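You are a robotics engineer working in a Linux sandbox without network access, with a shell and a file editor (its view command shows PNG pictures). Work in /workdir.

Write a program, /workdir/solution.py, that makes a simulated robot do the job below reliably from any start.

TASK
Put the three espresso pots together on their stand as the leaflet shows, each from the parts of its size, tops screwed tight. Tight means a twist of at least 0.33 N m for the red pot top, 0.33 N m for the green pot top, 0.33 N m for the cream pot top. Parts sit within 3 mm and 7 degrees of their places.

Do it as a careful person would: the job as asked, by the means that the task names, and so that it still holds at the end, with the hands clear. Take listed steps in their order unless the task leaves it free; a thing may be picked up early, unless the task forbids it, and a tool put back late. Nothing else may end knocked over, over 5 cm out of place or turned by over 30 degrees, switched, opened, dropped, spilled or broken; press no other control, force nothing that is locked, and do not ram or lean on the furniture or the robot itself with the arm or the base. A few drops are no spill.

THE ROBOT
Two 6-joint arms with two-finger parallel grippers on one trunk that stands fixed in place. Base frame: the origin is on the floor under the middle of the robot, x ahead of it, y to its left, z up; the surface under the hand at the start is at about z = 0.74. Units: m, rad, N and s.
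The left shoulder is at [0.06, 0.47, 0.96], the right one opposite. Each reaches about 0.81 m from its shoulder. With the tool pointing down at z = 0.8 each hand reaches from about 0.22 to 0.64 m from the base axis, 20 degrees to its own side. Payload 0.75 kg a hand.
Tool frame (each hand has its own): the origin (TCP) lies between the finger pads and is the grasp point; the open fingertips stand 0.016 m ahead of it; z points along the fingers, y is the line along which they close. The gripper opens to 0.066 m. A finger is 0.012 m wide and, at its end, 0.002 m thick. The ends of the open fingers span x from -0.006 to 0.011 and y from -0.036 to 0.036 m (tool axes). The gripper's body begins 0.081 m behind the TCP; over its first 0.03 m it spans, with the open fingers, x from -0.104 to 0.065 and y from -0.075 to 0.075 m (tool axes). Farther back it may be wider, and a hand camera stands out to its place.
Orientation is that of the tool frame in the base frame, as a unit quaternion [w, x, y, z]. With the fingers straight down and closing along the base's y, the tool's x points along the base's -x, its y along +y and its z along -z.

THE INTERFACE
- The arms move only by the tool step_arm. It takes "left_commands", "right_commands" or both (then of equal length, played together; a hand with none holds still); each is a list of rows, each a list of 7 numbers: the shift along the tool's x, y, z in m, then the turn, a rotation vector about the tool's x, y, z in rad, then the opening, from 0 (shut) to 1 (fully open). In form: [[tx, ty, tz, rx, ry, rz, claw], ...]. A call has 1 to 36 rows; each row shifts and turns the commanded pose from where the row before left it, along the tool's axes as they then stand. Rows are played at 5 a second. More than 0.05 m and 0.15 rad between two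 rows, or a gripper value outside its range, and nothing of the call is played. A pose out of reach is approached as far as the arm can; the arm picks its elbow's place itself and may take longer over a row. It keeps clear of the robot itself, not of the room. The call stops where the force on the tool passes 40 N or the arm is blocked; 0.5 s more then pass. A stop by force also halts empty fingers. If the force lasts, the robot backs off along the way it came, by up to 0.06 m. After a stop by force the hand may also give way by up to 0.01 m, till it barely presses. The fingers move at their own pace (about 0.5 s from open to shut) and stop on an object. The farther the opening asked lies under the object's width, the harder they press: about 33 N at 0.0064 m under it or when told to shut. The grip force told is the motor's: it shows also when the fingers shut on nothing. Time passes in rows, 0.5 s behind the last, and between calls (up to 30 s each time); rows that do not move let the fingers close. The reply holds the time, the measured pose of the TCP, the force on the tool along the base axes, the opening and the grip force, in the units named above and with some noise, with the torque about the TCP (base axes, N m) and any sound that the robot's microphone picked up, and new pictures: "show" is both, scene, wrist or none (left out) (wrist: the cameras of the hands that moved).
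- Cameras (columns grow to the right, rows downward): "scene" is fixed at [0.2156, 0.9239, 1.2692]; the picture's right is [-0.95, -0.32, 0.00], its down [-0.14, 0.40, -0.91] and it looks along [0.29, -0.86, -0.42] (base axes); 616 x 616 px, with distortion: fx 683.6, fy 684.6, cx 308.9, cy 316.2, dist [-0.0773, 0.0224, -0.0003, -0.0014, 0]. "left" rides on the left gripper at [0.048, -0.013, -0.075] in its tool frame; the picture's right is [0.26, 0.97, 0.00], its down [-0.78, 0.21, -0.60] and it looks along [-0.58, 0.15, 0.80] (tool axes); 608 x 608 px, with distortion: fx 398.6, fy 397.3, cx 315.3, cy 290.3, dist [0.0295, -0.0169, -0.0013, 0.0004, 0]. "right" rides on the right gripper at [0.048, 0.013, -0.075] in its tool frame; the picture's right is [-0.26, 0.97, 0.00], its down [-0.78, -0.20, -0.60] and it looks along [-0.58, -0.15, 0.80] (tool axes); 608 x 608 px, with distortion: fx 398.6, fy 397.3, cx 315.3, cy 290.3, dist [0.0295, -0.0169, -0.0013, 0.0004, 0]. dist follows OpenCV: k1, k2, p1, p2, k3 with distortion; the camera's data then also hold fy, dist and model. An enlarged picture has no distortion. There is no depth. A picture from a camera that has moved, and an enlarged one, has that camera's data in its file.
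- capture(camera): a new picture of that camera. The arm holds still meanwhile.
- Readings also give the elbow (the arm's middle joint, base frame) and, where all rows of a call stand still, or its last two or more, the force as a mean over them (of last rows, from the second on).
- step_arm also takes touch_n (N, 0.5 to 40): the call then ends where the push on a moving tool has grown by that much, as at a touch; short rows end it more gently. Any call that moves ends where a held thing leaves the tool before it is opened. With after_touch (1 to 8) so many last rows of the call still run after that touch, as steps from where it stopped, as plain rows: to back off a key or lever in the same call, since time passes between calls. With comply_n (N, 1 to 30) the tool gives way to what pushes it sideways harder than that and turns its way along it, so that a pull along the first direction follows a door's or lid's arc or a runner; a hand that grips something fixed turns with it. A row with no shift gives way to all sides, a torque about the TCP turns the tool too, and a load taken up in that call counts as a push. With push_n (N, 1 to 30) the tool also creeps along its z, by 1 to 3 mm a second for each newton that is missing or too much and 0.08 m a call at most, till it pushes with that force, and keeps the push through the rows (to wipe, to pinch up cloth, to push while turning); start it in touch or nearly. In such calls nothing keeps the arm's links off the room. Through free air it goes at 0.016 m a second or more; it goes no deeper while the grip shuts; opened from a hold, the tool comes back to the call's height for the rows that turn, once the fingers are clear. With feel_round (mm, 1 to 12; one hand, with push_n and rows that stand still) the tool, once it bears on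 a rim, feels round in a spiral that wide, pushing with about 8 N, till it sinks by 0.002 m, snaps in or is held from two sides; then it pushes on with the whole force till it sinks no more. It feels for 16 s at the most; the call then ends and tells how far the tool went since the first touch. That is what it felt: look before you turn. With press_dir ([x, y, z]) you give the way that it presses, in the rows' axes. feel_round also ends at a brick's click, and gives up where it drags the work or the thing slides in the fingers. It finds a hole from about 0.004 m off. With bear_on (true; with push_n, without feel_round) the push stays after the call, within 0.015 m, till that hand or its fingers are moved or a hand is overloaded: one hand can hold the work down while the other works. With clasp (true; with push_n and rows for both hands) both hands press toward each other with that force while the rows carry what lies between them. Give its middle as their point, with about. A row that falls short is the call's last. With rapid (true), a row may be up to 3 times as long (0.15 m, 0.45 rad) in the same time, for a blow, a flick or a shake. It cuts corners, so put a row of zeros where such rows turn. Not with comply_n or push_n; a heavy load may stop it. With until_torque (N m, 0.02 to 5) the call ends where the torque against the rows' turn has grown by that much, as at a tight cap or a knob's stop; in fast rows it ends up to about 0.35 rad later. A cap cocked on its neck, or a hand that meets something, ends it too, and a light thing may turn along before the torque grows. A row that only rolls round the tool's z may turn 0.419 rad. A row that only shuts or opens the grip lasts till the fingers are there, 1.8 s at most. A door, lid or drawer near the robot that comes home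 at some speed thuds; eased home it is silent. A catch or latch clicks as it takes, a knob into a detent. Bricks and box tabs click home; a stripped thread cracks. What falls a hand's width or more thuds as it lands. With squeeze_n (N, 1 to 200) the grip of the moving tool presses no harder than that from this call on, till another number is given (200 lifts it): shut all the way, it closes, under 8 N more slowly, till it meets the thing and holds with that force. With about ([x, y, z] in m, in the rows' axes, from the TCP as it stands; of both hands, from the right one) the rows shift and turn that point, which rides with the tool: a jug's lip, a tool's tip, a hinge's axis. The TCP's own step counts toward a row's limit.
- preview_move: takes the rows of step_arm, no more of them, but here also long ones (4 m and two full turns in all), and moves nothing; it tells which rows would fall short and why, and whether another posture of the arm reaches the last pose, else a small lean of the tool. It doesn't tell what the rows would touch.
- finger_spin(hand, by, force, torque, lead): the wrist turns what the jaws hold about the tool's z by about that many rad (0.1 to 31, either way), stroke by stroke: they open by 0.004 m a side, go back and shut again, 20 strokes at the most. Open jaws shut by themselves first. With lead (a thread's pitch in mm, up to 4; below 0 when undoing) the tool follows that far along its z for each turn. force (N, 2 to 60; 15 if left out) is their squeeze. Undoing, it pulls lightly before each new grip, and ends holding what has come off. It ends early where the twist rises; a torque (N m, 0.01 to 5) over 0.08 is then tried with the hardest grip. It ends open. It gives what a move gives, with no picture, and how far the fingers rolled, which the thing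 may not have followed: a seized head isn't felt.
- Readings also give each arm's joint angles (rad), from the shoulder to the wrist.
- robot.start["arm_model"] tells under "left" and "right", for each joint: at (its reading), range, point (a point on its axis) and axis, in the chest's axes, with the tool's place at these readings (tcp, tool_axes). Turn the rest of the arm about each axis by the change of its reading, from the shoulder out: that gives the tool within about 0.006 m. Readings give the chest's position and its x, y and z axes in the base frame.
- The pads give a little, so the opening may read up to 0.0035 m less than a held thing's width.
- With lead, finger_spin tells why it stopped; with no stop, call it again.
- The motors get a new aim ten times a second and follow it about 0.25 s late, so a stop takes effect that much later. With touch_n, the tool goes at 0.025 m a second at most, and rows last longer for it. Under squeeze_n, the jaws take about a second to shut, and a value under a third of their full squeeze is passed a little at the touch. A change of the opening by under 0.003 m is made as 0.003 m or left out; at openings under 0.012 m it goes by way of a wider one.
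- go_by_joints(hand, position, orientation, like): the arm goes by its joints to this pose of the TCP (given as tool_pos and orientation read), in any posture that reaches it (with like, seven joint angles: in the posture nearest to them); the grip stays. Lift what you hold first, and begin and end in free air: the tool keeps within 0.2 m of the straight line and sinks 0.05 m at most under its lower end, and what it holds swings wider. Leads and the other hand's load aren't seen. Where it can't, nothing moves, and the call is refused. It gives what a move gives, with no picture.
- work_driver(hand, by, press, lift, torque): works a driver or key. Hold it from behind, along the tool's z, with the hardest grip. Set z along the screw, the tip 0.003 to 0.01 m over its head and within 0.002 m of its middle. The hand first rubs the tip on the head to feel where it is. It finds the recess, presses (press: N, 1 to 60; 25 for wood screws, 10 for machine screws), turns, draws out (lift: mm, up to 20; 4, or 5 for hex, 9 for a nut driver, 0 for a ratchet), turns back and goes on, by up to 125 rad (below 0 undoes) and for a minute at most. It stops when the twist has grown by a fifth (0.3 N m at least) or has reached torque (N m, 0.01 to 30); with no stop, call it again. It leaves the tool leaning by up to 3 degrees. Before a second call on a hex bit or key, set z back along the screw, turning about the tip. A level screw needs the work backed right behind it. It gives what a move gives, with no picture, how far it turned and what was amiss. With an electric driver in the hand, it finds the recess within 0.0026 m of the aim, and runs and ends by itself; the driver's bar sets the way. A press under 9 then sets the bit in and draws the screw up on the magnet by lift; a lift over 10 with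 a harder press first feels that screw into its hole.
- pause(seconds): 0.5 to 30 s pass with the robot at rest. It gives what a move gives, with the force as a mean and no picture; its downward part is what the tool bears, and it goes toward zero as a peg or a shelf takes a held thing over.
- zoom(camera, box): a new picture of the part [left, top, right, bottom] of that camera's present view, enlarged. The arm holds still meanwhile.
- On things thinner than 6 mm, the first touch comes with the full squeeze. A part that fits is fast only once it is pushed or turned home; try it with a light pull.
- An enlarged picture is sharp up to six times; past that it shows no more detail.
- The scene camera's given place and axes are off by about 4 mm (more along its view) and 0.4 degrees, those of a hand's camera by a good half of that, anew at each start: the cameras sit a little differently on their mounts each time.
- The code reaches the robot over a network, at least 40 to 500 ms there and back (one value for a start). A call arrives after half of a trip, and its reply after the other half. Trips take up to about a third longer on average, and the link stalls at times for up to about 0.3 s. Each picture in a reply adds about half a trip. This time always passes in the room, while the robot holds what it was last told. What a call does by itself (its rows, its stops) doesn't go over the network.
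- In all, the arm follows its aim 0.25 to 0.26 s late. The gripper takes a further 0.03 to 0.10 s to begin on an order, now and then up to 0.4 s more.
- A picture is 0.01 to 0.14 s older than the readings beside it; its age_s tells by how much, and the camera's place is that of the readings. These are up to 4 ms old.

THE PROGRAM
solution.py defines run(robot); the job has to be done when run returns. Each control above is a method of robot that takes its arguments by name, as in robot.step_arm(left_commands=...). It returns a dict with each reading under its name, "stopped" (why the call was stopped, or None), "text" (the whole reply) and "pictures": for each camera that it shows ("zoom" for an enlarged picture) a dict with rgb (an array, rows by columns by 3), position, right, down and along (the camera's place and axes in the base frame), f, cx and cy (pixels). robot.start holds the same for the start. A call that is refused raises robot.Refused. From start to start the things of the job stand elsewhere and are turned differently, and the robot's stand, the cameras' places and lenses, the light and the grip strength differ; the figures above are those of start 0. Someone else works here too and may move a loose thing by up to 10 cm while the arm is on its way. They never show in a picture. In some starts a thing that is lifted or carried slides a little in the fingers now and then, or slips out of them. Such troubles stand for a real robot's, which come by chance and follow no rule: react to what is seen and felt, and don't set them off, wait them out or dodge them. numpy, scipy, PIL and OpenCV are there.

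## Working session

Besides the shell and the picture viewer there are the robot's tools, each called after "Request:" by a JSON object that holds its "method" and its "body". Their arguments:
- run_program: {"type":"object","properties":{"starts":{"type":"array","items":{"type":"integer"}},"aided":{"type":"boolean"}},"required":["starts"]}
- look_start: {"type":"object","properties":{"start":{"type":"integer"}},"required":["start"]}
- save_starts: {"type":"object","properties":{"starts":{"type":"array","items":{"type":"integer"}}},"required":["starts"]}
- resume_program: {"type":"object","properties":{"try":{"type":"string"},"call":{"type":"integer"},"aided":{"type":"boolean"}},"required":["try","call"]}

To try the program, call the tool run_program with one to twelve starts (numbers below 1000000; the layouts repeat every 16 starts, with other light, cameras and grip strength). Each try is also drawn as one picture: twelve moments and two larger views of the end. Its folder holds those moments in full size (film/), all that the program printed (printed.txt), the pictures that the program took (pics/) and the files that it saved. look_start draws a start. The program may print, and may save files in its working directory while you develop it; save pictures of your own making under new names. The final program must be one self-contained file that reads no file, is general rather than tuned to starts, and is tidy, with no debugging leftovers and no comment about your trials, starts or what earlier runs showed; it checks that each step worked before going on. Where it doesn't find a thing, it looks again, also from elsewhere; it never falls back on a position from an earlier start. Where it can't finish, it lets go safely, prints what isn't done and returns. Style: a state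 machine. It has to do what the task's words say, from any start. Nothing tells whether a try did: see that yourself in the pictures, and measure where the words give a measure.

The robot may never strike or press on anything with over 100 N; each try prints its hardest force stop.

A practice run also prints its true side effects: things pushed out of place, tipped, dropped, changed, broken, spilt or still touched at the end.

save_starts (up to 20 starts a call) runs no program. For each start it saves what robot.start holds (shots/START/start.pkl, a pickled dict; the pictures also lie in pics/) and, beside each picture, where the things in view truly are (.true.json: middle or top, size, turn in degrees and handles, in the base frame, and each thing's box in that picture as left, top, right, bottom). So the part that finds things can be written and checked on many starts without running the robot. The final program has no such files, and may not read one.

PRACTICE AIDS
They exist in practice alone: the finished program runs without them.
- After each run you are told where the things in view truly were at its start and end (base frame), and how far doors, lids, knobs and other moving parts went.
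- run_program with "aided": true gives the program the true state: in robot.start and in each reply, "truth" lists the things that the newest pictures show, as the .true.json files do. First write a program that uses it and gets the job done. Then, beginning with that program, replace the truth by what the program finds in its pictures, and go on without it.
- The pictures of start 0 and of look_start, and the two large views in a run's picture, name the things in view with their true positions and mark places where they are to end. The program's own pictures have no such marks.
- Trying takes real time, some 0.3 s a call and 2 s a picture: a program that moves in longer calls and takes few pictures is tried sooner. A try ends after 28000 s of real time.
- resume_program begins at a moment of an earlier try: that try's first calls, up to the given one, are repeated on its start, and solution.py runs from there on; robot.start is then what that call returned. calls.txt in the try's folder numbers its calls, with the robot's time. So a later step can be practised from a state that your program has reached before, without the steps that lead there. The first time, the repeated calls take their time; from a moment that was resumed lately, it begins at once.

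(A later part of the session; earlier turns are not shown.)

Request:
{"method": "run_program", "body": {"starts": [98,99,100,101,102,103,104,105,107,108,110,111], "aided": true}}

```text
start 98: the program ran to its end; ended at 1655 s after 1016 calls; force stops 0; side effects: none; picture: runs/056_start98/film.png
truly, at the start (base frame, m): pot stand middle [0.449, 0.027, 0.749], turned -26.0 degrees; small pot boiler middle [0.785, 0.303, 0.765], turned 101.0 degrees; small coffee basket middle [0.661, -0.317, 0.763], turned 37.0 degrees; small gasket middle [0.396, -0.289, 0.757], turned -94.0 degrees; small filter disc middle [0.31, -0.371, 0.757], turned -94.0 degrees; red pot lid middle [0.503, -0.199, 0.764], turned -164.0 degrees; medium pot boiler middle [0.553, 0.332, 0.777], turned 174.0 degrees; medium coffee basket middle [0.558, -0.3, 0.777], turned -94.0 degrees; medium gasket middle [0.39, -0.376, 0.757], turned -94.0 degrees; medium filter disc middle [0.323, -0.195, 0.757], turned -94.0 degrees; green pot lid middle [0.696, -0.536, 0.756], turned -64.0 degrees; large pot boiler middle [0.377, 0.282, 0.781], turned 1.0 degrees; large coffee basket middle [0.514, -0.535, 0.771], turned -150.0 degrees; large gasket middle [0.403, -0.201, 0.757], turned -94.0 degrees; large filter disc middle [0.317, -0.283, 0.757], turned -94.0 degrees; cream pot lid middle [0.478, -0.294, 0.764], turned -94.0 degrees
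truly, at the end (base frame, m): pot stand middle [0.447, 0.027, 0.749], turned -27.0 degrees; small pot boiler middle [0.358, 0.011, 0.777], turned -30.0 degrees; red pot lid middle [0.359, 0.012, 0.867], turned -154.0 degrees; medium pot boiler middle [0.483, -0.052, 0.781], turned 1.0 degrees; green pot lid middle [0.483, -0.052, 0.883], turned -3.0 degrees; large pot boiler middle [0.471, 0.077, 0.785], turned -124.0 degrees; cream pot lid middle [0.471, 0.078, 0.899], turned 22.0 degrees; red pot top middle [0.35, 0.007, 0.825], turned -154.0 degrees; green pot top middle [0.491, -0.047, 0.837], turned 34.0 degrees; cream pot top middle [0.466, 0.069, 0.849], turned -122.0 degrees; boiler board middle [0.441, 0.341, 0.744], turned -92.0 degrees; funnel board middle [0.437, -0.293, 0.765], turned -94.0 degrees

start 99: the program ran to its end; ended at 1559 s after 996 calls; force stops 0; side effects: none; picture: runs/056_start99/film.png
truly, at the start (base frame, m): pot stand middle [0.475, 0.012, 0.749], turned 176.0 degrees; small pot boiler middle [0.402, 0.219, 0.773], turned 91.0 degrees; small coffee basket middle [0.312, -0.188, 0.763], turned 176.0 degrees; small gasket middle [0.408, -0.36, 0.757], turned -90.0 degrees; small filter disc middle [0.328, -0.448, 0.757], turned -90.0 degrees; red pot lid middle [0.286, -0.056, 0.756], turned 70.0 degrees; medium pot boiler middle [0.647, 0.209, 0.769], turned -113.0 degrees; medium coffee basket middle [0.627, -0.371, 0.767], turned 170.0 degrees; medium gasket middle [0.408, -0.448, 0.757], turned -90.0 degrees; medium filter disc middle [0.328, -0.272, 0.757], turned -90.0 degrees; green pot lid middle [0.505, -0.574, 0.756], turned -41.0 degrees; large pot boiler middle [0.296, 0.226, 0.781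], turned 36.0 degrees; large coffee basket middle [0.57, -0.448, 0.78], turned -90.0 degrees; large gasket middle [0.408, -0.272, 0.757], turned -90.0 degrees; large filter disc middle [0.328, -0.36, 0.757], turned -90.0 degrees; cream pot lid middle [0.49, -0.36, 0.764], turned -90.0 degrees
truly, at the end (base frame, m): pot stand middle [0.473, 0.012, 0.749], turned 176.0 degrees; small pot boiler middle [0.551, 0.062, 0.777], turned 140.0 degrees; red pot lid middle [0.551, 0.062, 0.867], turned 71.0 degrees; medium pot boiler middle [0.411, 0.071, 0.781], turned 60.0 degrees; green pot lid middle [0.411, 0.072, 0.883], turned -31.0 degrees; large pot boiler middle [0.469, -0.043, 0.785], turned -115.0 degrees; cream pot lid middle [0.468, -0.042, 0.899], turned -27.0 degrees; red pot top middle [0.543, 0.056, 0.825], turned -145.0 degrees; green pot top middle [0.404, 0.065, 0.837], turned -137.0 degrees; cream pot top middle [0.467, -0.052, 0.849], turned -100.0 degrees; funnel board middle [0.45, -0.36, 0.765], turned -90.0 degrees; boiler board middle [0.445, 0.299, 0.744], turned -89.0 degrees

start 100: the program ran to its end; ended at 1534 s after 981 calls; force stops 0; side effects: none; picture: runs/056_start100/film.png
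truly, at the start (base frame, m): pot stand middle [0.475, -0.082, 0.749], turned 2.0 degrees; small pot boiler middle [0.523, 0.1, 0.765], turned -14.0 degrees; small coffee basket middle [0.642, -0.295, 0.763], turned 116.0 degrees; small gasket middle [0.408, -0.36, 0.757], turned -90.0 degrees; small filter disc middle [0.328, -0.448, 0.757], turned -90.0 degrees; red pot lid middle [0.721, -0.383, 0.756], turned -50.0 degrees; medium pot boiler middle [0.701, 0.247, 0.769], turned -121.0 degrees; medium coffee basket middle [0.454, -0.537, 0.767], turned -38.0 degrees; medium gasket middle [0.408, -0.448, 0.757], turned -90.0 degrees; medium filter disc middle [0.328, -0.272, 0.757], turned -90.0 degrees; green pot lid middle [0.49, -0.448, 0.764], turned -90.0 degrees; large pot boiler middle [0.295, 0.089, 0.773], turned 1.0 degrees; large coffee basket middle [0.644, -0.54, 0.771], turned -9.0 degrees; large gasket middle [0.408, -0.272, 0.757], turned -90.0 degrees; large filter disc middle [0.328, -0.36, 0.757], turned -90.0 degrees; cream pot lid middle [0.49, -0.36, 0.764], turned -90.0 degrees
truly, at the end (base frame, m): pot stand middle [0.475, -0.081, 0.749], turned 2.0 degrees; small pot boiler middle [0.404, -0.138, 0.777], turned 112.0 degrees; red pot lid middle [0.404, -0.138, 0.867], turned -31.0 degrees; medium pot boiler middle [0.543, -0.133, 0.781], turned 106.0 degrees; green pot lid middle [0.543, -0.133, 0.883], turned -15.0 degrees; large pot boiler middle [0.473, -0.027, 0.785], turned -13.0 degrees; large coffee basket middle [0.474, -0.027, 0.791], turned 52.0 degrees; large gasket middle [0.474, -0.027, 0.821], turned -126.0 degrees; large filter disc middle [0.328, -0.36, 0.757], turned -90.0 degrees; cream pot lid middle [0.49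, -0.36, 0.764], turned -90.0 degrees; red pot top middle [0.396, -0.134, 0.825], turned 151.0 degrees; green pot top middle [0.544, -0.142, 0.837], turned -86.0 degrees; cream pot top middle [0.568, 0.375, 0.787], turned 68.0 degrees; funnel board middle [0.45, -0.36, 0.765], turned -90.0 degrees; boiler board middle [0.438, 0.284, 0.744], turned -90.0 degrees

start 101: the program ran to its end; ended at 1702 s after 966 calls; force stops 0; side effects: none; picture: runs/056_start101/film.png
truly, at the start (base frame, m): pot stand middle [0.474, 0.048, 0.749], turned -95.0 degrees; small pot boiler middle [0.465, 0.283, 0.773], turned -66.0 degrees; small coffee basket middle [0.651, -0.269, 0.763], turned -38.0 degrees; small gasket middle [0.408, -0.26, 0.757], turned -90.0 degrees; small filter disc middle [0.328, -0.348, 0.757], turned -90.0 degrees; red pot lid middle [0.529, -0.399, 0.763], turned 79.0 degrees; medium pot boiler middle [0.578, 0.263, 0.775], turned -101.0 degrees; medium coffee basket middle [0.557, -0.128, 0.759], turned 1.0 degrees; medium gasket middle [0.408, -0.348, 0.757], turned -90.0 degrees; medium filter disc middle [0.328, -0.172, 0.757], turned -90.0 degrees; green pot lid middle [0.338, -0.447, 0.756], turned 111.0 degrees; large pot boiler middle [0.315, 0.302, 0.781], turned 145.0 degrees; large coffee basket middle [0.747, -0.334, 0.771], turned -179.0 degrees; large gasket middle [0.408, -0.172, 0.757], turned -90.0 degrees; large filter disc middle [0.328, -0.26, 0.757], turned -90.0 degrees; cream pot lid middle [0.49, -0.26, 0.764], turned -90.0 degrees
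truly, at the end (base frame, m): pot stand middle [0.474, 0.049, 0.749], turned -96.0 degrees; small pot boiler middle [0.426, 0.128, 0.777], turned 49.0 degrees; red pot lid middle [0.427, 0.128, 0.867], turned -180.0 degrees; medium pot boiler middle [0.413, -0.013, 0.781], turned 138.0 degrees; green pot lid middle [0.413, -0.013, 0.883], turned -129.0 degrees; large pot boiler middle [0.528, 0.045, 0.785], turned 116.0 degrees; cream pot lid middle [0.529, 0.046, 0.899], turned 23.0 degrees; red pot top middle [0.417, 0.128, 0.825], turned -180.0 degrees; green pot top middle [0.422, -0.011, 0.837], turned 14.0 degrees; cream pot top middle [0.524, 0.037, 0.849], turned -121.0 degrees; boiler board middle [0.454, 0.395, 0.744], turned -84.0 degrees; funnel board middle [0.443, -0.26, 0.765], turned -90.0 degrees

start 102: the program ran to its end; ended at 2124 s after 1281 calls; force stops 0; side effects: none; picture: runs/056_start102/film.png
truly, at the start (base frame, m): pot stand middle [0.556, -0.052, 0.749], turned 94.0 degrees; small pot boiler middle [0.497, 0.152, 0.773], turned -92.0 degrees; small coffee basket middle [0.704, -0.402, 0.763], turned 66.0 degrees; small gasket middle [0.458, -0.41, 0.757], turned -90.0 degrees; small filter disc middle [0.378, -0.498, 0.757], turned -90.0 degrees; red pot lid middle [0.54, -0.322, 0.764], turned -90.0 degrees; medium pot boiler middle [0.598, 0.166, 0.777], turned 63.0 degrees; medium coffee basket middle [0.62, -0.41, 0.777], turned -90.0 degrees; medium gasket middle [0.458, -0.498, 0.757], turned -90.0 degrees; medium filter disc middle [0.378, -0.322, 0.757], turned -90.0 degrees; green pot lid middle [0.637, -0.632, 0.756], turned 87.0 degrees; large pot boiler middle [0.377, 0.177, 0.781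], turned -178.0 degrees; large coffee basket middle [0.439, -0.61, 0.771], turned -132.0 degrees; large gasket middle [0.458, -0.322, 0.757], turned -90.0 degrees; large filter disc middle [0.378, -0.41, 0.757], turned -90.0 degrees; cream pot lid middle [0.54, -0.41, 0.764], turned -90.0 degrees
truly, at the end (base frame, m): pot stand middle [0.553, -0.051, 0.749], turned 93.0 degrees; small pot boiler middle [0.612, -0.119, 0.777], turned -16.0 degrees; small coffee basket middle [0.613, -0.119, 0.783], turned -143.0 degrees; small gasket middle [0.613, -0.119, 0.805], turned -52.0 degrees; red pot lid middle [0.612, -0.119, 0.867], turned -13.0 degrees; medium pot boiler middle [0.603, 0.021, 0.781], turned 124.0 degrees; medium coffee basket middle [0.603, 0.021, 0.787], turned 122.0 degrees; medium gasket middle [0.603, 0.021, 0.813], turned 78.0 degrees; green pot lid middle [0.604, 0.021, 0.883], turned -133.0 degrees; large pot boiler middle [0.499, -0.054, 0.785], turned 10.0 degrees; large coffee basket middle [0.499, -0.053, 0.791], turned -126.0 degrees; cream pot lid middle [0.5, -0.053, 0.899], turned -38.0 degrees; red pot top middle [0.612, -0.128, 0.825], turned -89.0 degrees; green pot top middle [0.602, 0.012, 0.837], turned -96.0 degrees; cream pot top middle [0.506, -0.059, 0.849], turned -38.0 degrees; funnel board middle [0.5, -0.41, 0.765], turned -90.0 degrees

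start 103: the program ran to its end; ended at 1970 s after 1218 calls; force stops 0; side effects: none; picture: runs/056_start103/film.png
truly, at the start (base frame, m): pot stand middle [0.587, 0.068, 0.749], turned -70.0 degrees; small pot boiler middle [0.549, 0.275, 0.773], turned -168.0 degrees; small coffee basket middle [0.754, -0.205, 0.763], turned 137.0 degrees; small gasket middle [0.508, -0.26, 0.757], turned -90.0 degrees; small filter disc middle [0.428, -0.348, 0.757], turned -90.0 degrees; red pot lid middle [0.59, -0.172, 0.764], turned -90.0 degrees; medium pot boiler middle [0.647, 0.305, 0.777], turned -96.0 degrees; medium coffee basket middle [0.746, -0.285, 0.767], turned 83.0 degrees; medium gasket middle [0.508, -0.348, 0.757], turned -90.0 degrees; medium filter disc middle [0.428, -0.172, 0.757], turned -90.0 degrees; green pot lid middle [0.495, -0.463, 0.756], turned 25.0 degrees; large pot boiler middle [0.422, 0.36, 0.781], turned 70.0 degrees; large coffee basket middle [0.732, -0.462, 0.771], turned -20.0 degrees; large gasket middle [0.508, -0.172, 0.757], turned -90.0 degrees; large filter disc middle [0.428, -0.26, 0.757], turned -90.0 degrees; cream pot lid middle [0.59, -0.26, 0.764], turned -90.0 degrees
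truly, at the end (base frame, m): pot stand middle [0.584, 0.068, 0.749], turned -71.0 degrees; small pot boiler middle [0.508, 0.119, 0.777], turned 37.0 degrees; red pot lid middle [0.508, 0.119, 0.867], turned -46.0 degrees; medium pot boiler middle [0.555, -0.013, 0.781], turned 7.0 degrees; green pot lid middle [0.555, -0.013, 0.883], turned 148.0 degrees; large pot boiler middle [0.636, 0.087, 0.785], turned -107.0 degrees; cream pot lid middle [0.636, 0.087, 0.899], turned -83.0 degrees; red pot top middle [0.507, 0.128, 0.825], turned 97.0 degrees; green pot top middle [0.548, -0.019, 0.837], turned -139.0 degrees; cream pot top middle [0.632, 0.079, 0.849], turned -119.0 degrees; boiler board middle [0.552, 0.401, 0.744], turned -96.0 degrees; funnel board middle [0.55, -0.26, 0.765], turned -90.0 degrees

start 104: the program ran to its end; ended at 1697 s after 1060 calls; force stops 0; side effects: none; picture: runs/056_start104/film.png
truly, at the start (base frame, m): pot stand middle [0.453, -0.057, 0.749], turned 14.0 degrees; small pot boiler middle [0.474, 0.209, 0.773], turned -35.0 degrees; small coffee basket middle [0.638, -0.228, 0.754], turned 85.0 degrees; small gasket middle [0.408, -0.36, 0.757], turned -90.0 degrees; small filter disc middle [0.328, -0.448, 0.757], turned -90.0 degrees; red pot lid middle [0.49, -0.272, 0.764], turned -90.0 degrees; medium pot boiler middle [0.607, 0.255, 0.777], turned -124.0 degrees; medium coffee basket middle [0.642, -0.33, 0.756], turned 114.0 degrees; medium gasket middle [0.408, -0.448, 0.757], turned -90.0 degrees; medium filter disc middle [0.328, -0.272, 0.757], turned -90.0 degrees; green pot lid middle [0.464, -0.56, 0.756], turned 68.0 degrees; large pot boiler middle [0.319, 0.142, 0.781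], turned -88.0 degrees; large coffee basket middle [0.746, -0.402, 0.771], turned -141.0 degrees; large gasket middle [0.408, -0.272, 0.757], turned -90.0 degrees; large filter disc middle [0.328, -0.36, 0.757], turned -90.0 degrees; cream pot lid middle [0.49, -0.36, 0.764], turned -90.0 degrees
truly, at the end (base frame, m): pot stand middle [0.451, -0.058, 0.749], turned 14.0 degrees; small pot boiler middle [0.394, -0.13, 0.777], turned -97.0 degrees; red pot lid middle [0.394, -0.13, 0.867], turned -79.0 degrees; medium pot boiler middle [0.529, -0.095, 0.781], turned 12.0 degrees; green pot lid middle [0.529, -0.095, 0.883], turned 162.0 degrees; large pot boiler middle [0.437, -0.006, 0.785], turned -130.0 degrees; cream pot lid middle [0.437, -0.005, 0.899], turned -87.0 degrees; red pot top middle [0.398, -0.122, 0.825], turned 65.0 degrees; green pot top middle [0.523, -0.102, 0.837], turned -127.0 degrees; cream pot top middle [0.446, -0.003, 0.849], turned 17.0 degrees; funnel board middle [0.451, -0.36, 0.765], turned -90.0 degrees; boiler board middle [0.465, 0.272, 0.744], turned -88.0 degrees

start 105: the program ran to its end; ended at 1753 s after 952 calls; force stops 0; side effects: none; picture: runs/056_start105/film.png
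truly, at the start (base frame, m): pot stand middle [0.575, 0.061, 0.749], turned -90.0 degrees; small pot boiler middle [0.566, 0.261, 0.773], turned 130.0 degrees; small coffee basket middle [0.679, -0.105, 0.763], turned -106.0 degrees; small gasket middle [0.508, -0.26, 0.757], turned -90.0 degrees; small filter disc middle [0.428, -0.348, 0.757], turned -90.0 degrees; red pot lid middle [0.59, -0.172, 0.764], turned -90.0 degrees; medium pot boiler middle [0.683, 0.308, 0.777], turned -11.0 degrees; medium coffee basket middle [0.732, -0.29, 0.767], turned 46.0 degrees; medium gasket middle [0.508, -0.348, 0.757], turned -90.0 degrees; medium filter disc middle [0.428, -0.172, 0.757], turned -90.0 degrees; green pot lid middle [0.587, -0.467, 0.756], turned 66.0 degrees; large pot boiler middle [0.4, 0.105, 0.773], turned -177.0 degrees; large coffee basket middle [0.759, -0.474, 0.771], turned -140.0 degrees; large gasket middle [0.508, -0.172, 0.757], turned -90.0 degrees; large filter disc middle [0.428, -0.26, 0.757], turned -90.0 degrees; cream pot lid middle [0.59, -0.26, 0.764], turned -90.0 degrees
truly, at the end (base frame, m): pot stand middle [0.574, 0.062, 0.749], turned -90.0 degrees; small pot boiler middle [0.519, 0.135, 0.777], turned 30.0 degrees; red pot lid middle [0.519, 0.135, 0.867], turned -55.0 degrees; medium pot boiler middle [0.522, -0.006, 0.781], turned -46.0 degrees; medium coffee basket middle [0.784, -0.346, 0.756], turned 44.0 degrees; medium gasket middle [0.508, -0.348, 0.757], turned -90.0 degrees; medium filter disc middle [0.428, -0.172, 0.757], turned -90.0 degrees; green pot lid middle [0.587, -0.467, 0.756], turned 66.0 degrees; large pot boiler middle [0.629, 0.063, 0.785], turned -142.0 degrees; cream pot lid middle [0.63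, 0.064, 0.899], turned -87.0 degrees; red pot top middle [0.524, 0.143, 0.825], turned 56.0 degrees; green pot top middle [0.44, 0.249, 0.783], turned 9.0 degrees; cream pot top middle [0.629, 0.054, 0.849], turned -88.0 degrees; boiler board middle [0.541, 0.376, 0.744], turned -81.0 degrees; funnel board middle [0.55, -0.26, 0.765], turned -90.0 degrees

start 107: the program ran to its end; ended at 2146 s after 1188 calls; force stops 0; side effects: none; picture: runs/056_start107/film.png
truly, at the start (base frame, m): pot stand middle [0.523, 0.002, 0.749], turned 21.0 degrees; small pot boiler middle [0.472, 0.218, 0.773], turned -100.0 degrees; small coffee basket middle [0.523, -0.431, 0.771], turned -176.0 degrees; small gasket middle [0.458, -0.31, 0.757], turned -90.0 degrees; small filter disc middle [0.378, -0.398, 0.757], turned -90.0 degrees; red pot lid middle [0.54, -0.222, 0.764], turned -90.0 degrees; medium pot boiler middle [0.575, 0.243, 0.777], turned -130.0 degrees; medium coffee basket middle [0.437, -0.488, 0.767], turned 45.0 degrees; medium gasket middle [0.458, -0.398, 0.757], turned -90.0 degrees; medium filter disc middle [0.378, -0.222, 0.757], turned -90.0 degrees; green pot lid middle [0.73, -0.248, 0.756], turned 95.0 degrees; large pot boiler middle [0.319, 0.29, 0.779], turned 80.0 degrees; large coffee basket middle [0.69, -0.371, 0.758], turned -53.0 degrees; large gasket middle [0.458, -0.222, 0.757], turned -90.0 degrees; large filter disc middle [0.378, -0.31, 0.757], turned -90.0 degrees; cream pot lid middle [0.54, -0.31, 0.764], turned -90.0 degrees
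truly, at the end (base frame, m): pot stand middle [0.521, 0.002, 0.749], turned 21.0 degrees; small pot boiler middle [0.473, -0.076, 0.777], turned -31.0 degrees; small coffee basket middle [0.473, -0.076, 0.783], turned 40.0 degrees; small gasket middle [0.473, -0.076, 0.805], turned 94.0 degrees; red pot lid middle [0.473, -0.075, 0.867], turned -82.0 degrees; medium pot boiler middle [0.603, -0.024, 0.781], turned 30.0 degrees; medium coffee basket middle [0.603, -0.024, 0.787], turned -151.0 degrees; medium gasket middle [0.602, -0.024, 0.813], turned 115.0 degrees; green pot lid middle [0.603, -0.023, 0.883], turned 108.0 degrees; large pot boiler middle [0.502, 0.054, 0.785], turned 45.0 degrees; large coffee basket middle [0.502, 0.054, 0.791], turned -157.0 degrees; cream pot lid middle [0.502, 0.055, 0.899], turned 17.0 degrees; red pot top middle [0.482, -0.077, 0.825], turned -10.0 degrees; green pot top middle [0.606, -0.015, 0.837], turned 72.0 degrees; cream pot top middle [0.496, 0.062, 0.849], turned 126.0 degrees; boiler board middle [0.503, 0.341, 0.744], turned -100.0 degrees

start 108: the program ran to its end; ended at 1461 s after 935 calls; force stops 0; side effects: none; picture: runs/056_start108/film.png
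truly, at the start (base frame, m): pot stand middle [0.51, -0.046, 0.749], turned -92.0 degrees; small pot boiler middle [0.427, 0.228, 0.773], turned 45.0 degrees; small coffee basket middle [0.634, -0.521, 0.763], turned 107.0 degrees; small gasket middle [0.395, -0.345, 0.757], turned -88.0 degrees; small filter disc middle [0.318, -0.435, 0.757], turned -88.0 degrees; red pot lid middle [0.299, -0.056, 0.756], turned -179.0 degrees; medium pot boiler middle [0.561, 0.226, 0.777], turned 101.0 degrees; medium coffee basket middle [0.423, -0.536, 0.767], turned 159.0 degrees; medium gasket middle [0.398, -0.433, 0.757], turned -88.0 degrees; medium filter disc middle [0.313, -0.259, 0.757], turned -88.0 degrees; green pot lid middle [0.31, -0.558, 0.756], turned 80.0 degrees; large pot boiler middle [0.303, 0.166, 0.781], turned 84.0 degrees; large coffee basket middle [0.669, -0.396, 0.771], turned -153.0 degrees; large gasket middle [0.393, -0.257, 0.757], turned -88.0 degrees; large filter disc middle [0.315, -0.347, 0.757], turned -88.0 degrees; cream pot lid middle [0.477, -0.343, 0.764], turned -88.0 degrees
truly, at the end (base frame, m): pot stand middle [0.508, -0.045, 0.749], turned -92.0 degrees; small pot boiler middle [0.454, 0.029, 0.777], turned -162.0 degrees; red pot lid middle [0.454, 0.03, 0.867], turned 167.0 degrees; medium pot boiler middle [0.451, -0.111, 0.781], turned -158.0 degrees; green pot lid middle [0.452, -0.11, 0.883], turned -153.0 degrees; large pot boiler middle [0.562, -0.046, 0.785], turned -10.0 degrees; cream pot lid middle [0.562, -0.046, 0.899], turned 5.0 degrees; red pot top middle [0.463, 0.027, 0.825], turned -14.0 degrees; green pot top middle [0.453, -0.12, 0.837], turned -80.0 degrees; cream pot top middle [0.558, -0.038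, 0.849], turned 115.0 degrees; funnel board middle [0.437, -0.344, 0.765], turned -88.0 degrees; boiler board middle [0.429, 0.29, 0.744], turned -92.0 degrees

start 110: the program ran to its end; ended at 1697 s after 1035 calls; force stops 0; side effects: none; picture: runs/056_start110/film.png
truly, at the start (base frame, m): pot stand middle [0.509, -0.091, 0.749], turned -84.0 degrees; small pot boiler middle [0.504, 0.391, 0.771], turned -49.0 degrees; small coffee basket middle [0.604, -0.296, 0.771], turned -104.0 degrees; small gasket middle [0.408, -0.41, 0.757], turned -90.0 degrees; small filter disc middle [0.328, -0.498, 0.757], turned -90.0 degrees; red pot lid middle [0.303, -0.147, 0.756], turned -71.0 degrees; medium pot boiler middle [0.461, 0.135, 0.777], turned 38.0 degrees; medium coffee basket middle [0.634, -0.485, 0.767], turned 13.0 degrees; medium gasket middle [0.408, -0.498, 0.757], turned -90.0 degrees; medium filter disc middle [0.328, -0.322, 0.757], turned -90.0 degrees; green pot lid middle [0.454, -0.619, 0.756], turned -9.0 degrees; large pot boiler middle [0.35, 0.203, 0.781], turned -179.0 degrees; large coffee basket middle [0.628, -0.618, 0.771], turned -113.0 degrees; large gasket middle [0.408, -0.322, 0.757], turned -90.0 degrees; large filter disc middle [0.328, -0.41, 0.757], turned -90.0 degrees; cream pot lid middle [0.49, -0.41, 0.764], turned -90.0 degrees
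truly, at the end (base frame, m): pot stand middle [0.507, -0.093, 0.749], turned -84.0 degrees; small pot boiler middle [0.445, -0.029, 0.777], turned 31.0 degrees; red pot lid middle [0.445, -0.028, 0.867], turned -23.0 degrees; medium pot boiler middle [0.46, -0.167, 0.781], turned 122.0 degrees; large pot boiler middle [0.56, -0.089, 0.785], turned 51.0 degrees; cream pot lid middle [0.56, -0.088, 0.899], turned 13.0 degrees; red pot top middle [0.45, -0.036, 0.825], turned -57.0 degrees; green pot top middle [0.457, -0.176, 0.837], turned -107.0 degrees; cream pot top middle [0.568, -0.093, 0.849], turned -25.0 degrees; funnel board middle [0.45, -0.41, 0.765], turned -90.0 degrees; boiler board middle [0.441, 0.245, 0.744], turned -87.0 degrees

start 111: the program ran to its end; ended at 1603 s after 1067 calls; force stops 0; side effects: none; picture: runs/056_start111/film.png
truly, at the start (base frame, m): pot stand middle [0.419, 0.058, 0.749], turned 2.0 degrees; small pot boiler middle [0.447, 0.285, 0.773], turned 90.0 degrees; small coffee basket middle [0.579, -0.121, 0.771], turned 167.0 degrees; small gasket middle [0.393, -0.245, 0.757], turned -89.0 degrees; small filter disc middle [0.314, -0.335, 0.757], turned -89.0 degrees; red pot lid middle [0.483, -0.104, 0.762], turned 82.0 degrees; medium pot boiler middle [0.559, 0.319, 0.777], turned -28.0 degrees; medium coffee basket middle [0.605, -0.23, 0.767], turned -110.0 degrees; medium gasket middle [0.394, -0.333, 0.757], turned -89.0 degrees; medium filter disc middle [0.311, -0.159, 0.757], turned -89.0 degrees; green pot lid middle [0.708, -0.37, 0.756], turned -148.0 degrees; large pot boiler middle [0.317, 0.246, 0.781], turned 125.0 degrees; large coffee basket middle [0.512, -0.451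, 0.771], turned -168.0 degrees; large gasket middle [0.391, -0.157, 0.757], turned -89.0 degrees; large filter disc middle [0.313, -0.247, 0.757], turned -89.0 degrees; cream pot lid middle [0.475, -0.244, 0.764], turned -89.0 degrees
truly, at the end (base frame, m): pot stand middle [0.418, 0.059, 0.749], turned 2.0 degrees; small pot boiler middle [0.347, 0.002, 0.777], turned -88.0 degrees; red pot lid middle [0.348, 0.001, 0.867], turned 54.0 degrees; large pot boiler middle [0.418, 0.114, 0.785], turned -61.0 degrees; cream pot lid middle [0.417, 0.113, 0.899], turned 26.0 degrees; red pot top middle [0.342, -0.006, 0.825], turned -125.0 degrees; green pot top middle [0.481, 0.0, 0.837], turned -123.0 degrees; cream pot top middle [0.421, 0.122, 0.849], turned 66.0 degrees; boiler board middle [0.437, 0.367, 0.744], turned -83.0 degrees; funnel board middle [0.434, -0.242, 0.765], turned -89.0 degrees
```

```bash
cd /workdir; ls runs | tail -20; for d in runs/056_*; do echo "== $d"; grep ">>" $d/dev.txt | cut -c1-200; tail -2 $d/dev.txt | cut -c1-200; done
```

```text
050_start90
050_start91
050_start93
051_start88
052_start88
053_start87
054_start80
055_start76
056_start100
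056_start101
056_start102
056_start103
056_start104
056_start105
056_start107
056_start108
056_start110
056_start111
056_start98
056_start99
== runs/056_start100
      >> In state carry: the place of the medium basket is not seen
      >> The large gasket is not seen in its place.
      >> In state take: the fingers did not close on the large gasket as they should
      >> In state take: the right arm was stopped: stopped in row 4 (right hand): the held thing left the tool; the commanded pose is now the measured one
      >> The large gasket does not sit well.
      >> In state carry: the large gasket has slipped out
      >> Not done: the large gasket is not in its place.
      >> Not done: the large disc is not in its place.
      >> Not done: the large top is not in its place.
      >> Not done: the large lid is not in its place.
      >> Not done: the large top is not in its place.
      >> Not done: the large lid is not in its place.
== runs/056_start101
      >> In state carry: the left arm was stopped: stopped in row 9 (left hand): the held thing left the tool; the commanded pose is now the measured one
      >> In state take: the left arm was stopped: stopped in row 4 (left hand): the held thing left the tool; the commanded pose is now the measured one
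      >> The small top is not where it was.
      offset [0.1, 0.4, -0.0] choose True True 
965   finish
== runs/056_start102
      >> In state take: the fingers did not close on the small gasket as they should
      >> In state lower: a pose is out of the left arm's reach
      >> In state carry: the medium gasket is not seen well in the fingers
      >> In state carry: the left arm was stopped: stopped in row 28 (left hand): the held thing left the tool; the commanded pose is now the measured one
      offset [-0.1, 1.2, -0.0] choose True True 
1280   finish
== runs/056_start103
      offset [0.6, 0.3, -0.0] choose True True 
1217   finish
== runs/056_start104
      >> The small basket is not seen in its place.
      >> The small basket does not sit well.
      >> In state take: the fingers did not close on the small basket as they should
      >> The large basket is not where it was.
      >> In state carry: the place of the large gasket is not seen
      offset [-0.3, 0.2, -0.0] choose True True 
1059   finish
== runs/056_start105
      >> The medium basket is not where it was.
      >> No hand can take the medium basket where it is seen.
      >> No hand can take the medium basket where it is seen.
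      >> No hand can take the medium basket where it is seen.
      >> No hand can take the medium basket where it is seen.
      >> No hand can take the medium basket where it is seen.
      >> No hand can take the medium basket where it is seen.
      >> No hand can take the medium basket where it is seen.
      >> No hand can take the medium basket where it is seen.
      >> No hand can take the medium basket where it is seen.
      >> No hand can take the medium basket where it is seen.
      >> Not done: the medium basket is not in its place.
      >> Not done: the medium gasket is not in its place.
      >> Not done: the medium disc is not in its place.
      >> Not done: the medium top is not in its place.
      >> Not done: the medium lid is not in its place.
      >> Not done: the medium top is not in its place.
      >> Not done: the medium lid is not in its place.
== runs/056_start107
      >> The large boiler is not where it was.
      >> In state lower: a pose is out of the right arm's reach
      >> The medium gasket is not seen in its place.
      >> The medium gasket is not seen in its place.
      >> In state lower: a pose is out of the left arm's reach
      >> In state carry: a pose is out of the left arm's reach
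      >> In state lower: a pose is out of the left arm's reach
      >> In state carry: a pose is out of the left arm's reach
      offset [-0.1, 0.9, -0.0] choose True True 
1187   finish
== runs/056_start108
      >> The small lid is not where it was.
      offset [-0.0, 0.5, -0.0] choose True True 
934   finish
== runs/056_start110
      offset [-0.1, 0.4, -0.0] choose True True TRUE [-8.0, 5.0, 0.0] tilt 0 yaw 13.0 (0)
1034   finish
== runs/056_start111
      >> The small boiler does not sit well.
      >> The small boiler does not sit well.
      >> The small boiler does not sit well.
      >> The large top is not where it was.
      >> In state carry: the large top is not seen well in the fingers
      >> In state carry: the large top is not seen well in the fingers
      offset [-1.4, -1.2, -0.0] choose True True 
1066   finish
== runs/056_start98
      >> In state carry: the place of the small basket is not seen
      >> In state take: the fingers did not close on the medium gasket as they should
      >> The large gasket is not seen in its place.
      >> The large gasket does not sit well.
      offset [-0.4, 0.0, -0.0] choose True True TRUE [5.0, 9.0, 0.0] tilt 0 yaw 22.0 (0)
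1015   finish
== runs/056_start99
      offset [-0.2, 0.7, -0.0] choose True True 
995   finish
```

```bash
cd /workdir; wc src/*; sed -n 1,330p src/70_job.py
```

```text
    88    320   2273 src/10_base.py
   259   1623  13281 src/20_arm.py
   184   1203   9492 src/30_vision.py
   156   1082   7833 src/40_shapes.py
   318   2649  18090 src/42_parts.py
   343   2651  20097 src/45_search.py
   109    613   5419 src/50_hand.py
   216   1769  13815 src/60_plan.py
   609   3681  32156 src/70_job.py
  2282  15591 122456 total


# ---------------------------------------------------------------- the job

def way_out(pose):
    """The way nearest to straight up along which open fingers leave what is between them."""
    return unit(np.array([0, 0, 1.0]) - pose[Z, Y] * pose[:3, Y])


class Job:
    """The state machine. Each state is a method that does one step, checks it, and names the next state."""

    PATIENCE = 10
    SIGHTINGS = [(0.33, 0, 0, 0), (0.25, 0.1, -1, 0), (0.22, 0.4, -2.2, 0), (0.22, 0.35, 0, 0.3), (0.22, 0.8, 0, 0),
                 (0.22, 0.35, 0, -0.3), (0.25, 0.1, 1, 0), (0.22, 0.4, 2.2, 0)]
    SURVEY = np.array([(0.32, 0.08), (0.32, 0.3), (0.32, 0.54), (0.48, 0.44), (0.48, 0.18), (0.62, 0.08), (0.62, 0.32),
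                       (0.62, 0.56), (0.76, 0.44), (0.76, 0.2)])
    CORNERS = np.array([(0.255, -0.72), (0.86, 0.66)])
    THREAD_LEAD, THREAD_DEPTH, TIGHT, AMPLE_TURN = 2.5 * MM / (2 * np.pi), 5 * MM, 0.33, 18.5

    def __init__(self, robot):
        self.robot, self.room = robot, Room()
        self.hands = [Hand(robot, side) for side in ("left", "right")]
        self.steps = [self.room.parts[kind, size] for kind in STEPS for size in range(3)]
        self.state, self.setbacks = "calibrate", 0
        self.hand, self.part, self.way = self.hands[0], None, None
        self.origin, self.station, self.sighted = None, None, None
        self.looks, self.mishaps, self.lowerings, self.nudges = 0, 0, 0, 0
        self.span, self.inside = 0.0, False

    def step(self):
        try:
            self.state = getattr(self, self.state)()
        except (Trouble, ValueError, self.robot.Refused) as trouble:
            self.note(f"In state {self.state}: {trouble}")
            self.state = {"recover": "finish", "finish": None}.get(self.state, "recover")

    # ------------------------------------------------------------ helpers

    def note(self, setback):
        """Tells of a setback, and remembers where the hand was, so that the next try differs."""
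        print(setback)
        (self.part or self).setbacks += 1
        if self.part:
            self.part.failures.append(self.hand.pose())

    def doubt(self):
        """Marks an insert that lies uppermost in the pot for a new check."""
        for part in self.room.pot(self.part.size)[-1:]:
            part.suspect |= part.INSERT

    def park(self, hand):
        if not hand.parked:
            hand.open_to(FULL_OPENING)
            hand.follow(self.room.path(hand, shift(0.3, -0.47 * hand.mirror, 1.03) @ tool_down(0)))
            hand.parked = True

    def travel(self, hand, pose):
        """Takes a hand through free air to a pose, with the other one out of its way."""
        self.park(self.hands[hand is self.hands[0]])
        self.hand, hand.parked = hand, False
        hand.follow(self.room.path(hand, pose), speed=0.65 if hand.load else 1, rest=1)

    def overlook(self, places, distance, aside=0.0):
        """Views from above of some places on the table, each by the hand on that side."""
        views = []
        for place in sorted(places, key=lambda place: (place[Y] < 0) != (self.hand.side == "right")):
            hand, target = self.hands[int(place[Y] < 0)], np.r_[place[:2], TABLE]
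            pose = self.room.sighting(hand, target, distance, 0.6 * hand.heading_to(target) + aside * hand.mirror, -0.25)
            if pose is not None:
                hand.open_to(FULL_OPENING)
                self.travel(hand, pose)
                views.append(hand.look())
        return views

    def search(self, views, low, high):
        """Looks in the views for all parts that have no pose."""
        for view in views:
            view.cover([apply(self.room.leaflet, Leaflet.CORNERS)])
        wanted = [part for part in self.room.parts.values() if part.pose is None and (part in self.steps or not self.part)]
        area = Area(np.maximum(low, self.CORNERS[0]), np.minimum(high, self.CORNERS[1]))
        Search(views, area).find(wanted, self.room.known())
        self.room.left_end = max([self.room.left_end] + [part.pose[Y, 3] + 0.13 for part in self.room.known()])

    def look_at(self, part):
        return self.hand.look(apply(part.pose, [0, 0, part.shape.height * 0.6]), part.shape.radius + 28 * MM)

    def overhead(self, hand, part, aside=0.0):
        """A tool pose for a steep look at a part; None if the hand has none."""
        middle = apply(part.pose, part.middle)
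        return self.room.sighting(hand, middle, 0.28, hand.heading_to(middle) + aside * hand.mirror, -0.2)

    def examine(self, part, view):
        """Measures a loose part anew. False if it isn't there."""
        fit = examined(part, view, near(self.room.known(part), part.pose, 70 * MM))
        perched = part.lowest(fit.pose) > TABLE + 25 * MM and not part.placed
        least = part.LEAST + (0.05 if lying(fit.pose) else -0.1 if perched else -0.05)
        found = fit.support > least and part.lowest(fit.pose) > TABLE - 7 * MM
        if found:
            part.pose = part.oriented(fit.pose, [view])
        return found

    def hiders(self, thing):
        return near(self.room.known(thing), thing.pose, 0.2)

    def move_pot(self, thing, pose):
        """Gives a new pose to one thing of the pot in work; the others go along."""
        move = pose @ inverse(thing.pose)
        for other in {thing, *self.room.pot(self.part.size)}:
            other.pose = move @ other.pose

    def measure_seat(self):
        """Measures what takes the part anew, if it is in view. A closed boiler is first found by its disc."""
        seat, pot = self.room.seat_of(self.part), self.room.pot(self.part.size)
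        view, guide = self.look_at(seat), pot[-1] if isinstance(self.part, Top) else seat
        hiders = self.hiders(guide)
        for reach in (4 * MM, 12 * MM):
            fit = seat_fit(guide, view, hiders, reach)
            if fit.support > 0.33 and guide.genuine(fit.pose, view, hiders):
                self.move_pot(guide, fit.pose)
                break
        else:
            if fit.count >= 25:
                if isinstance(guide, Boiler):
                    guide.suspect = self.mishaps > 0
                raise Trouble(f"the place of the {self.part.name} is not seen")
        if guide is not seat and (fit := seat_fit(seat, view, self.hiders(seat))).support > 0.28:
            self.move_pot(seat, fit.pose)
        self.range_seat(view, 1.0)

    def range_seat(self, view, share):
        """A basket has the least play in its place: its boiler's pose is corrected by this share of a finer fit."""
        if isinstance(self.part, Basket) and self.way.final:
            seat = self.room.seat_of(self.part)
            fit = ranged_fit(seat, view, self.hiders(seat))
            if fit.support > 0.33 and fit.count > 40:
                self.move_pot(seat, nudged(seat.pose, share * between(seat.pose, fit.pose)))

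    def measure_load(self, least, change=0.0):
        """Measures how the part lies in the fingers, with at least this support; a small change is left out."""
        hand, part = self.hand, self.part
        part.pose = hand.pose() @ hand.load_pose
        if self.mishaps > 2:
            return
        view = self.look_at(part)
        fit = held_fit(part, view, hand.pose())
        if fit.support < least and self.mishaps < 2:
            raise Trouble(f"the {part.name} is not seen well in the fingers")
        moved = length(apply(fit.pose, part.points()) - apply(part.pose, part.points())).mean()
        if fit.support >= least and moved > change:
            part.pose, hand.load_pose = fit.pose, inverse(hand.pose()) @ fit.pose
        if change:
            self.range_seat(view, 0.5)

    def confirms(self, fit, view):
        """Whether a fit at the part's place is the part. A basket's bare flange looks like a gasket, but lies lower."""
        part, seat = self.part, self.room.seat_of(self.part)
        if isinstance(part, Gasket):
            bare = seat_fit(seat, view, near(self.room.known(seat, part), seat.pose, 0.2), 6 * MM)
            rise = (fit.pose - self.room.place_of(part))[Z, 3] / MM
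            if rise < -3 or fit.support + 0.05 * min(rise, 1) < bare.support - 0.11:
                return False
        return fit.support > part.LEAST - 0.05 and part.genuine(fit.pose, view, self.hiders(part))

    def entry(self):
        """The height over its place at which the held part is still free, and the fingertips are clear of the pot."""
        tips = apply(inverse(self.hand.load_pose), Fingers(self.hand.opening).ends())[:, Z].min()
        return max(self.part.ENTRY * MM, 2 * MM - self.part.level - tips) if self.way.final else 4 * MM

    def delivery(self):
        """The tool pose that has the held part at its place."""
        place = self.way.place
        if self.way.final:
            place = self.room.place_of(self.part)
            place = place @ turn(Z, self.part.SPINS[np.abs(wrapped(self.part.SPINS + yaw_of(place) - yaw_of(self.way.place))).argmin()])
        return place @ inverse(self.hand.load_pose)

    def easiest(self, nudges):
        """The hand and tool pose for a nudge, out of each hand's effort and pose; the hand in work is favoured."""
        hand = min(self.hands, key=lambda hand: nudges[hand][0] + 1.5 * (hand is not self.hand))
        self.nudges += 1
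        return hand, nudges[hand][1]

    def reach(self, pose, point, height):
        """Brings the open fingers down round something from a height."""
        hand, above = self.hand, shift(*height * way_out(pose)) @ pose
        hand.glide(above, speed=0.4)
        hand.settle(above, point, across=1 * MM, along=2.5 * MM, tries=5)
        hand.glide(pose, speed=0.15)
        hand.settle(pose, point, across=1 * MM, along=0.8 * MM, tries=5)

    def shut(self, squeeze, opening=0.0):
        """Closes the fingers; a part that shifts between them as they close may stop the call."""
        try:
            self.hand.grip(opening, squeeze_n=squeeze)
        except Trouble:
            self.hand.grip(opening)

    def draw_in(self):
        """Draws the fingers together inside a top, and checks that they have come off its wall."""
        opening = max(self.span - 19 * MM, 14 * MM)
        for rest in (1, 8):
            self.hand.grip(opening, rest)
            if self.hand.opening < opening + 6 * MM:
                return
        raise Trouble(f"the fingers are caught in the {self.part.name}")

    def let_go(self):
        """Frees the fingers from what they are round or in, and lifts them off it."""
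        hand = self.hand
        hand.load = None
        if self.inside:
            self.draw_in()
        else:
            hand.grip(max(hand.opening + 9 * MM, 13 * MM))
        hand.withdraw(30 * MM * way_out(hand.pose()), speed=0.3)
        self.inside = False

    def holds(self):
        return self.hand.opening > max(1.5 * MM, 0.5 * self.part.width)

    # ------------------------------------------------------------ getting to know the room

    def calibrate(self):
        """Finds the stand, and learns from sightings of it how the arms and cameras truly sit."""
        for hand in self.hands:
            hand.synchronise()
            self.park(hand)
            hand.find_mount(self.robot.capture(camera=hand.side)["pictures"][hand.side])
        middle, picture = np.array([0.5, 0, TABLE]), self.robot.capture(camera="scene")["pictures"]["scene"]
        fit = find_stand(View(picture, camera_pose(picture)), middle)
        fit = fit or next(filter(None, (find_stand(view, middle) for view in self.overlook([(0.5, 0.1), (0.5, -0.1)], 0.42))), None)
        if fit is None:
            raise Trouble("the stand is not seen")
        calibration = Calibration(self.hands, shift(*fit.pose[:2, 3], TABLE) @ turn(Z, yaw_of(fit.pose)))
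        for hand, (distance, lean, roll, side) in itertools.product(self.hands, self.SIGHTINGS):
            target = calibration.stand[:3, 3]
            pose = self.room.sighting(hand, target, distance, hand.heading_to(target), lean, turn(X, side) @ turn(Z, roll))
            if pose is not None:
                self.travel(hand, pose)
                view = hand.look()
                start = slid(Stand(), calibration.stand, [view], 0.03 if hand.sightings else 0.06)[0]
                fit = Fit(Stand(), start, [0.02] * 3 + [0.06] * 3, [view], np.array([10, 7, 5, 3, 2, 1.5]) * MM)
                if fit.support > 0.45:
                    calibration.add(view, fit)
                    calibration.solve()
        if min(len(hand.sightings) for hand in self.hands) < 4:
            raise Trouble("the stand was not seen from enough sides")
        self.room.set_stand(calibration.stand)
        return "survey"

    def survey(self):
        """Looks over the whole table for the leaflet and the loose parts; again from elsewhere if one is missing."""
        room = self.room
        before = {part: part.pose for part in self.steps if not part.placed}
        for part in before:
            part.pose = None
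        for offset, distance, aside in (((0, 0), 0.42, 0), ((0.03, 0.05), 0.36, 0.7)):
            views = self.overlook([*(self.SURVEY + offset), *((self.SURVEY + offset) * [1, -1])], distance, aside)
            room.leaflet = find_leaflet(views, room.stand) if room.leaflet is None else room.leaflet
            if room.leaflet is not None:
                self.search(views, *self.CORNERS)
                room.bare = room.bare or bare_spots(views)
                if all(part.pose is not None for part in self.steps):
                    break
            views.clear()
        for part, pose in before.items():
            part.pose = pose if part.pose is None else part.pose
        if room.leaflet is None:
            raise Trouble("the leaflet is not seen")
        for size in range(3):
            cup, basket = room.parts[Cup, size], room.parts[Basket, size]
            if cup.pose is None and basket.pose is not None and not basket.placed and not lying(basket.pose):
                cup.pose = shift(*basket.pose[:2, 3], BOARD) if basket.pose[Z, 3] > TABLE + 5 * MM else None
        return "choose"

    def locate(self):
        """Looks for a part round the spot where it was last. One that was lost at its place may sit there after all."""
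        part, place = self.part, self.room.place_of(self.part)
        part.lost_at, part.pose = apply(part.pose, part.middle), None
        at_home = length((part.lost_at - place[:3, 3])[:2]) < 35 * MM and self.looks < 3
        offsets = np.array([(-0.06, 0), (0.03, 0.07), (0.03, -0.07)]) @ turn(Z, part.setbacks)[:2, :2]
        views = [] if at_home and not self.looks else self.overlook(part.lost_at[:2] + offsets, 0.33)
        if views:
            self.search(views, part.lost_at[:2] - 0.2, part.lost_at[:2] + 0.2)
        if part.pose is None and at_home:
            part.pose, self.station = place, None
            return "verify"
        return "unhook" if part.pose is not None and part.hooked(part.pose, place) and self.nudges < 4 else "choose"

    # ------------------------------------------------------------ moving a part

    def choose(self):
        """Takes the leaflet's next step, for the pots not given up: a missing part first, else the least troubled one."""
        lost = {part.size for part in self.steps if part.setbacks > self.PATIENCE}
        due = [part for part in self.steps if part.size not in lost and not (part.placed and part.tight)]
        if not due:
            return "finish"
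        self.part = min((part for part in due if type(part) is type(due[0])),
                        key=lambda part: (part.pose is not None, part.setbacks // 3))
        self.looks, self.nudges, self.station, self.sighted = 0, 0, None, None
        suspect = self.room.suspect(self.part.size)
        if suspect and not self.room.on_pot(self.part):
            self.part, suspect.suspect, suspect.placed = suspect, False, False
            return "verify"
        if self.part.pose is None:
            self.part.setbacks += self.PATIENCE // 2
            return "survey"
        if self.part.placed:
            return "enter"
        self.way = self.room.route(self.hands, self.part)
        if self.way.cost == np.inf:
            self.note(f"No hand can take the {self.part.name} where it is seen.")
            return "inspect" if self.part.setbacks % 3 else "locate"
        return "approach"

    def inspect(self):
        """Measures a part that seems out of reach from close above."""
        part, hand = self.part, self.hands[int(self.part.pose[Y, 3] < 0)]
        pose = self.overhead(hand, part, 0.3 * (part.setbacks % 3 - 1))
        if pose is not None:
            hand.open_to(FULL_OPENING)
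            self.travel(hand, pose)
            if self.examine(part, self.look_at(part)):
                part.pose = part.levelled(part.pose)
                return "choose"
        return "locate"

    def unsighted(self):
        """Whether the part will hide its place once it is held, and the hand has not measured that place yet."""
```

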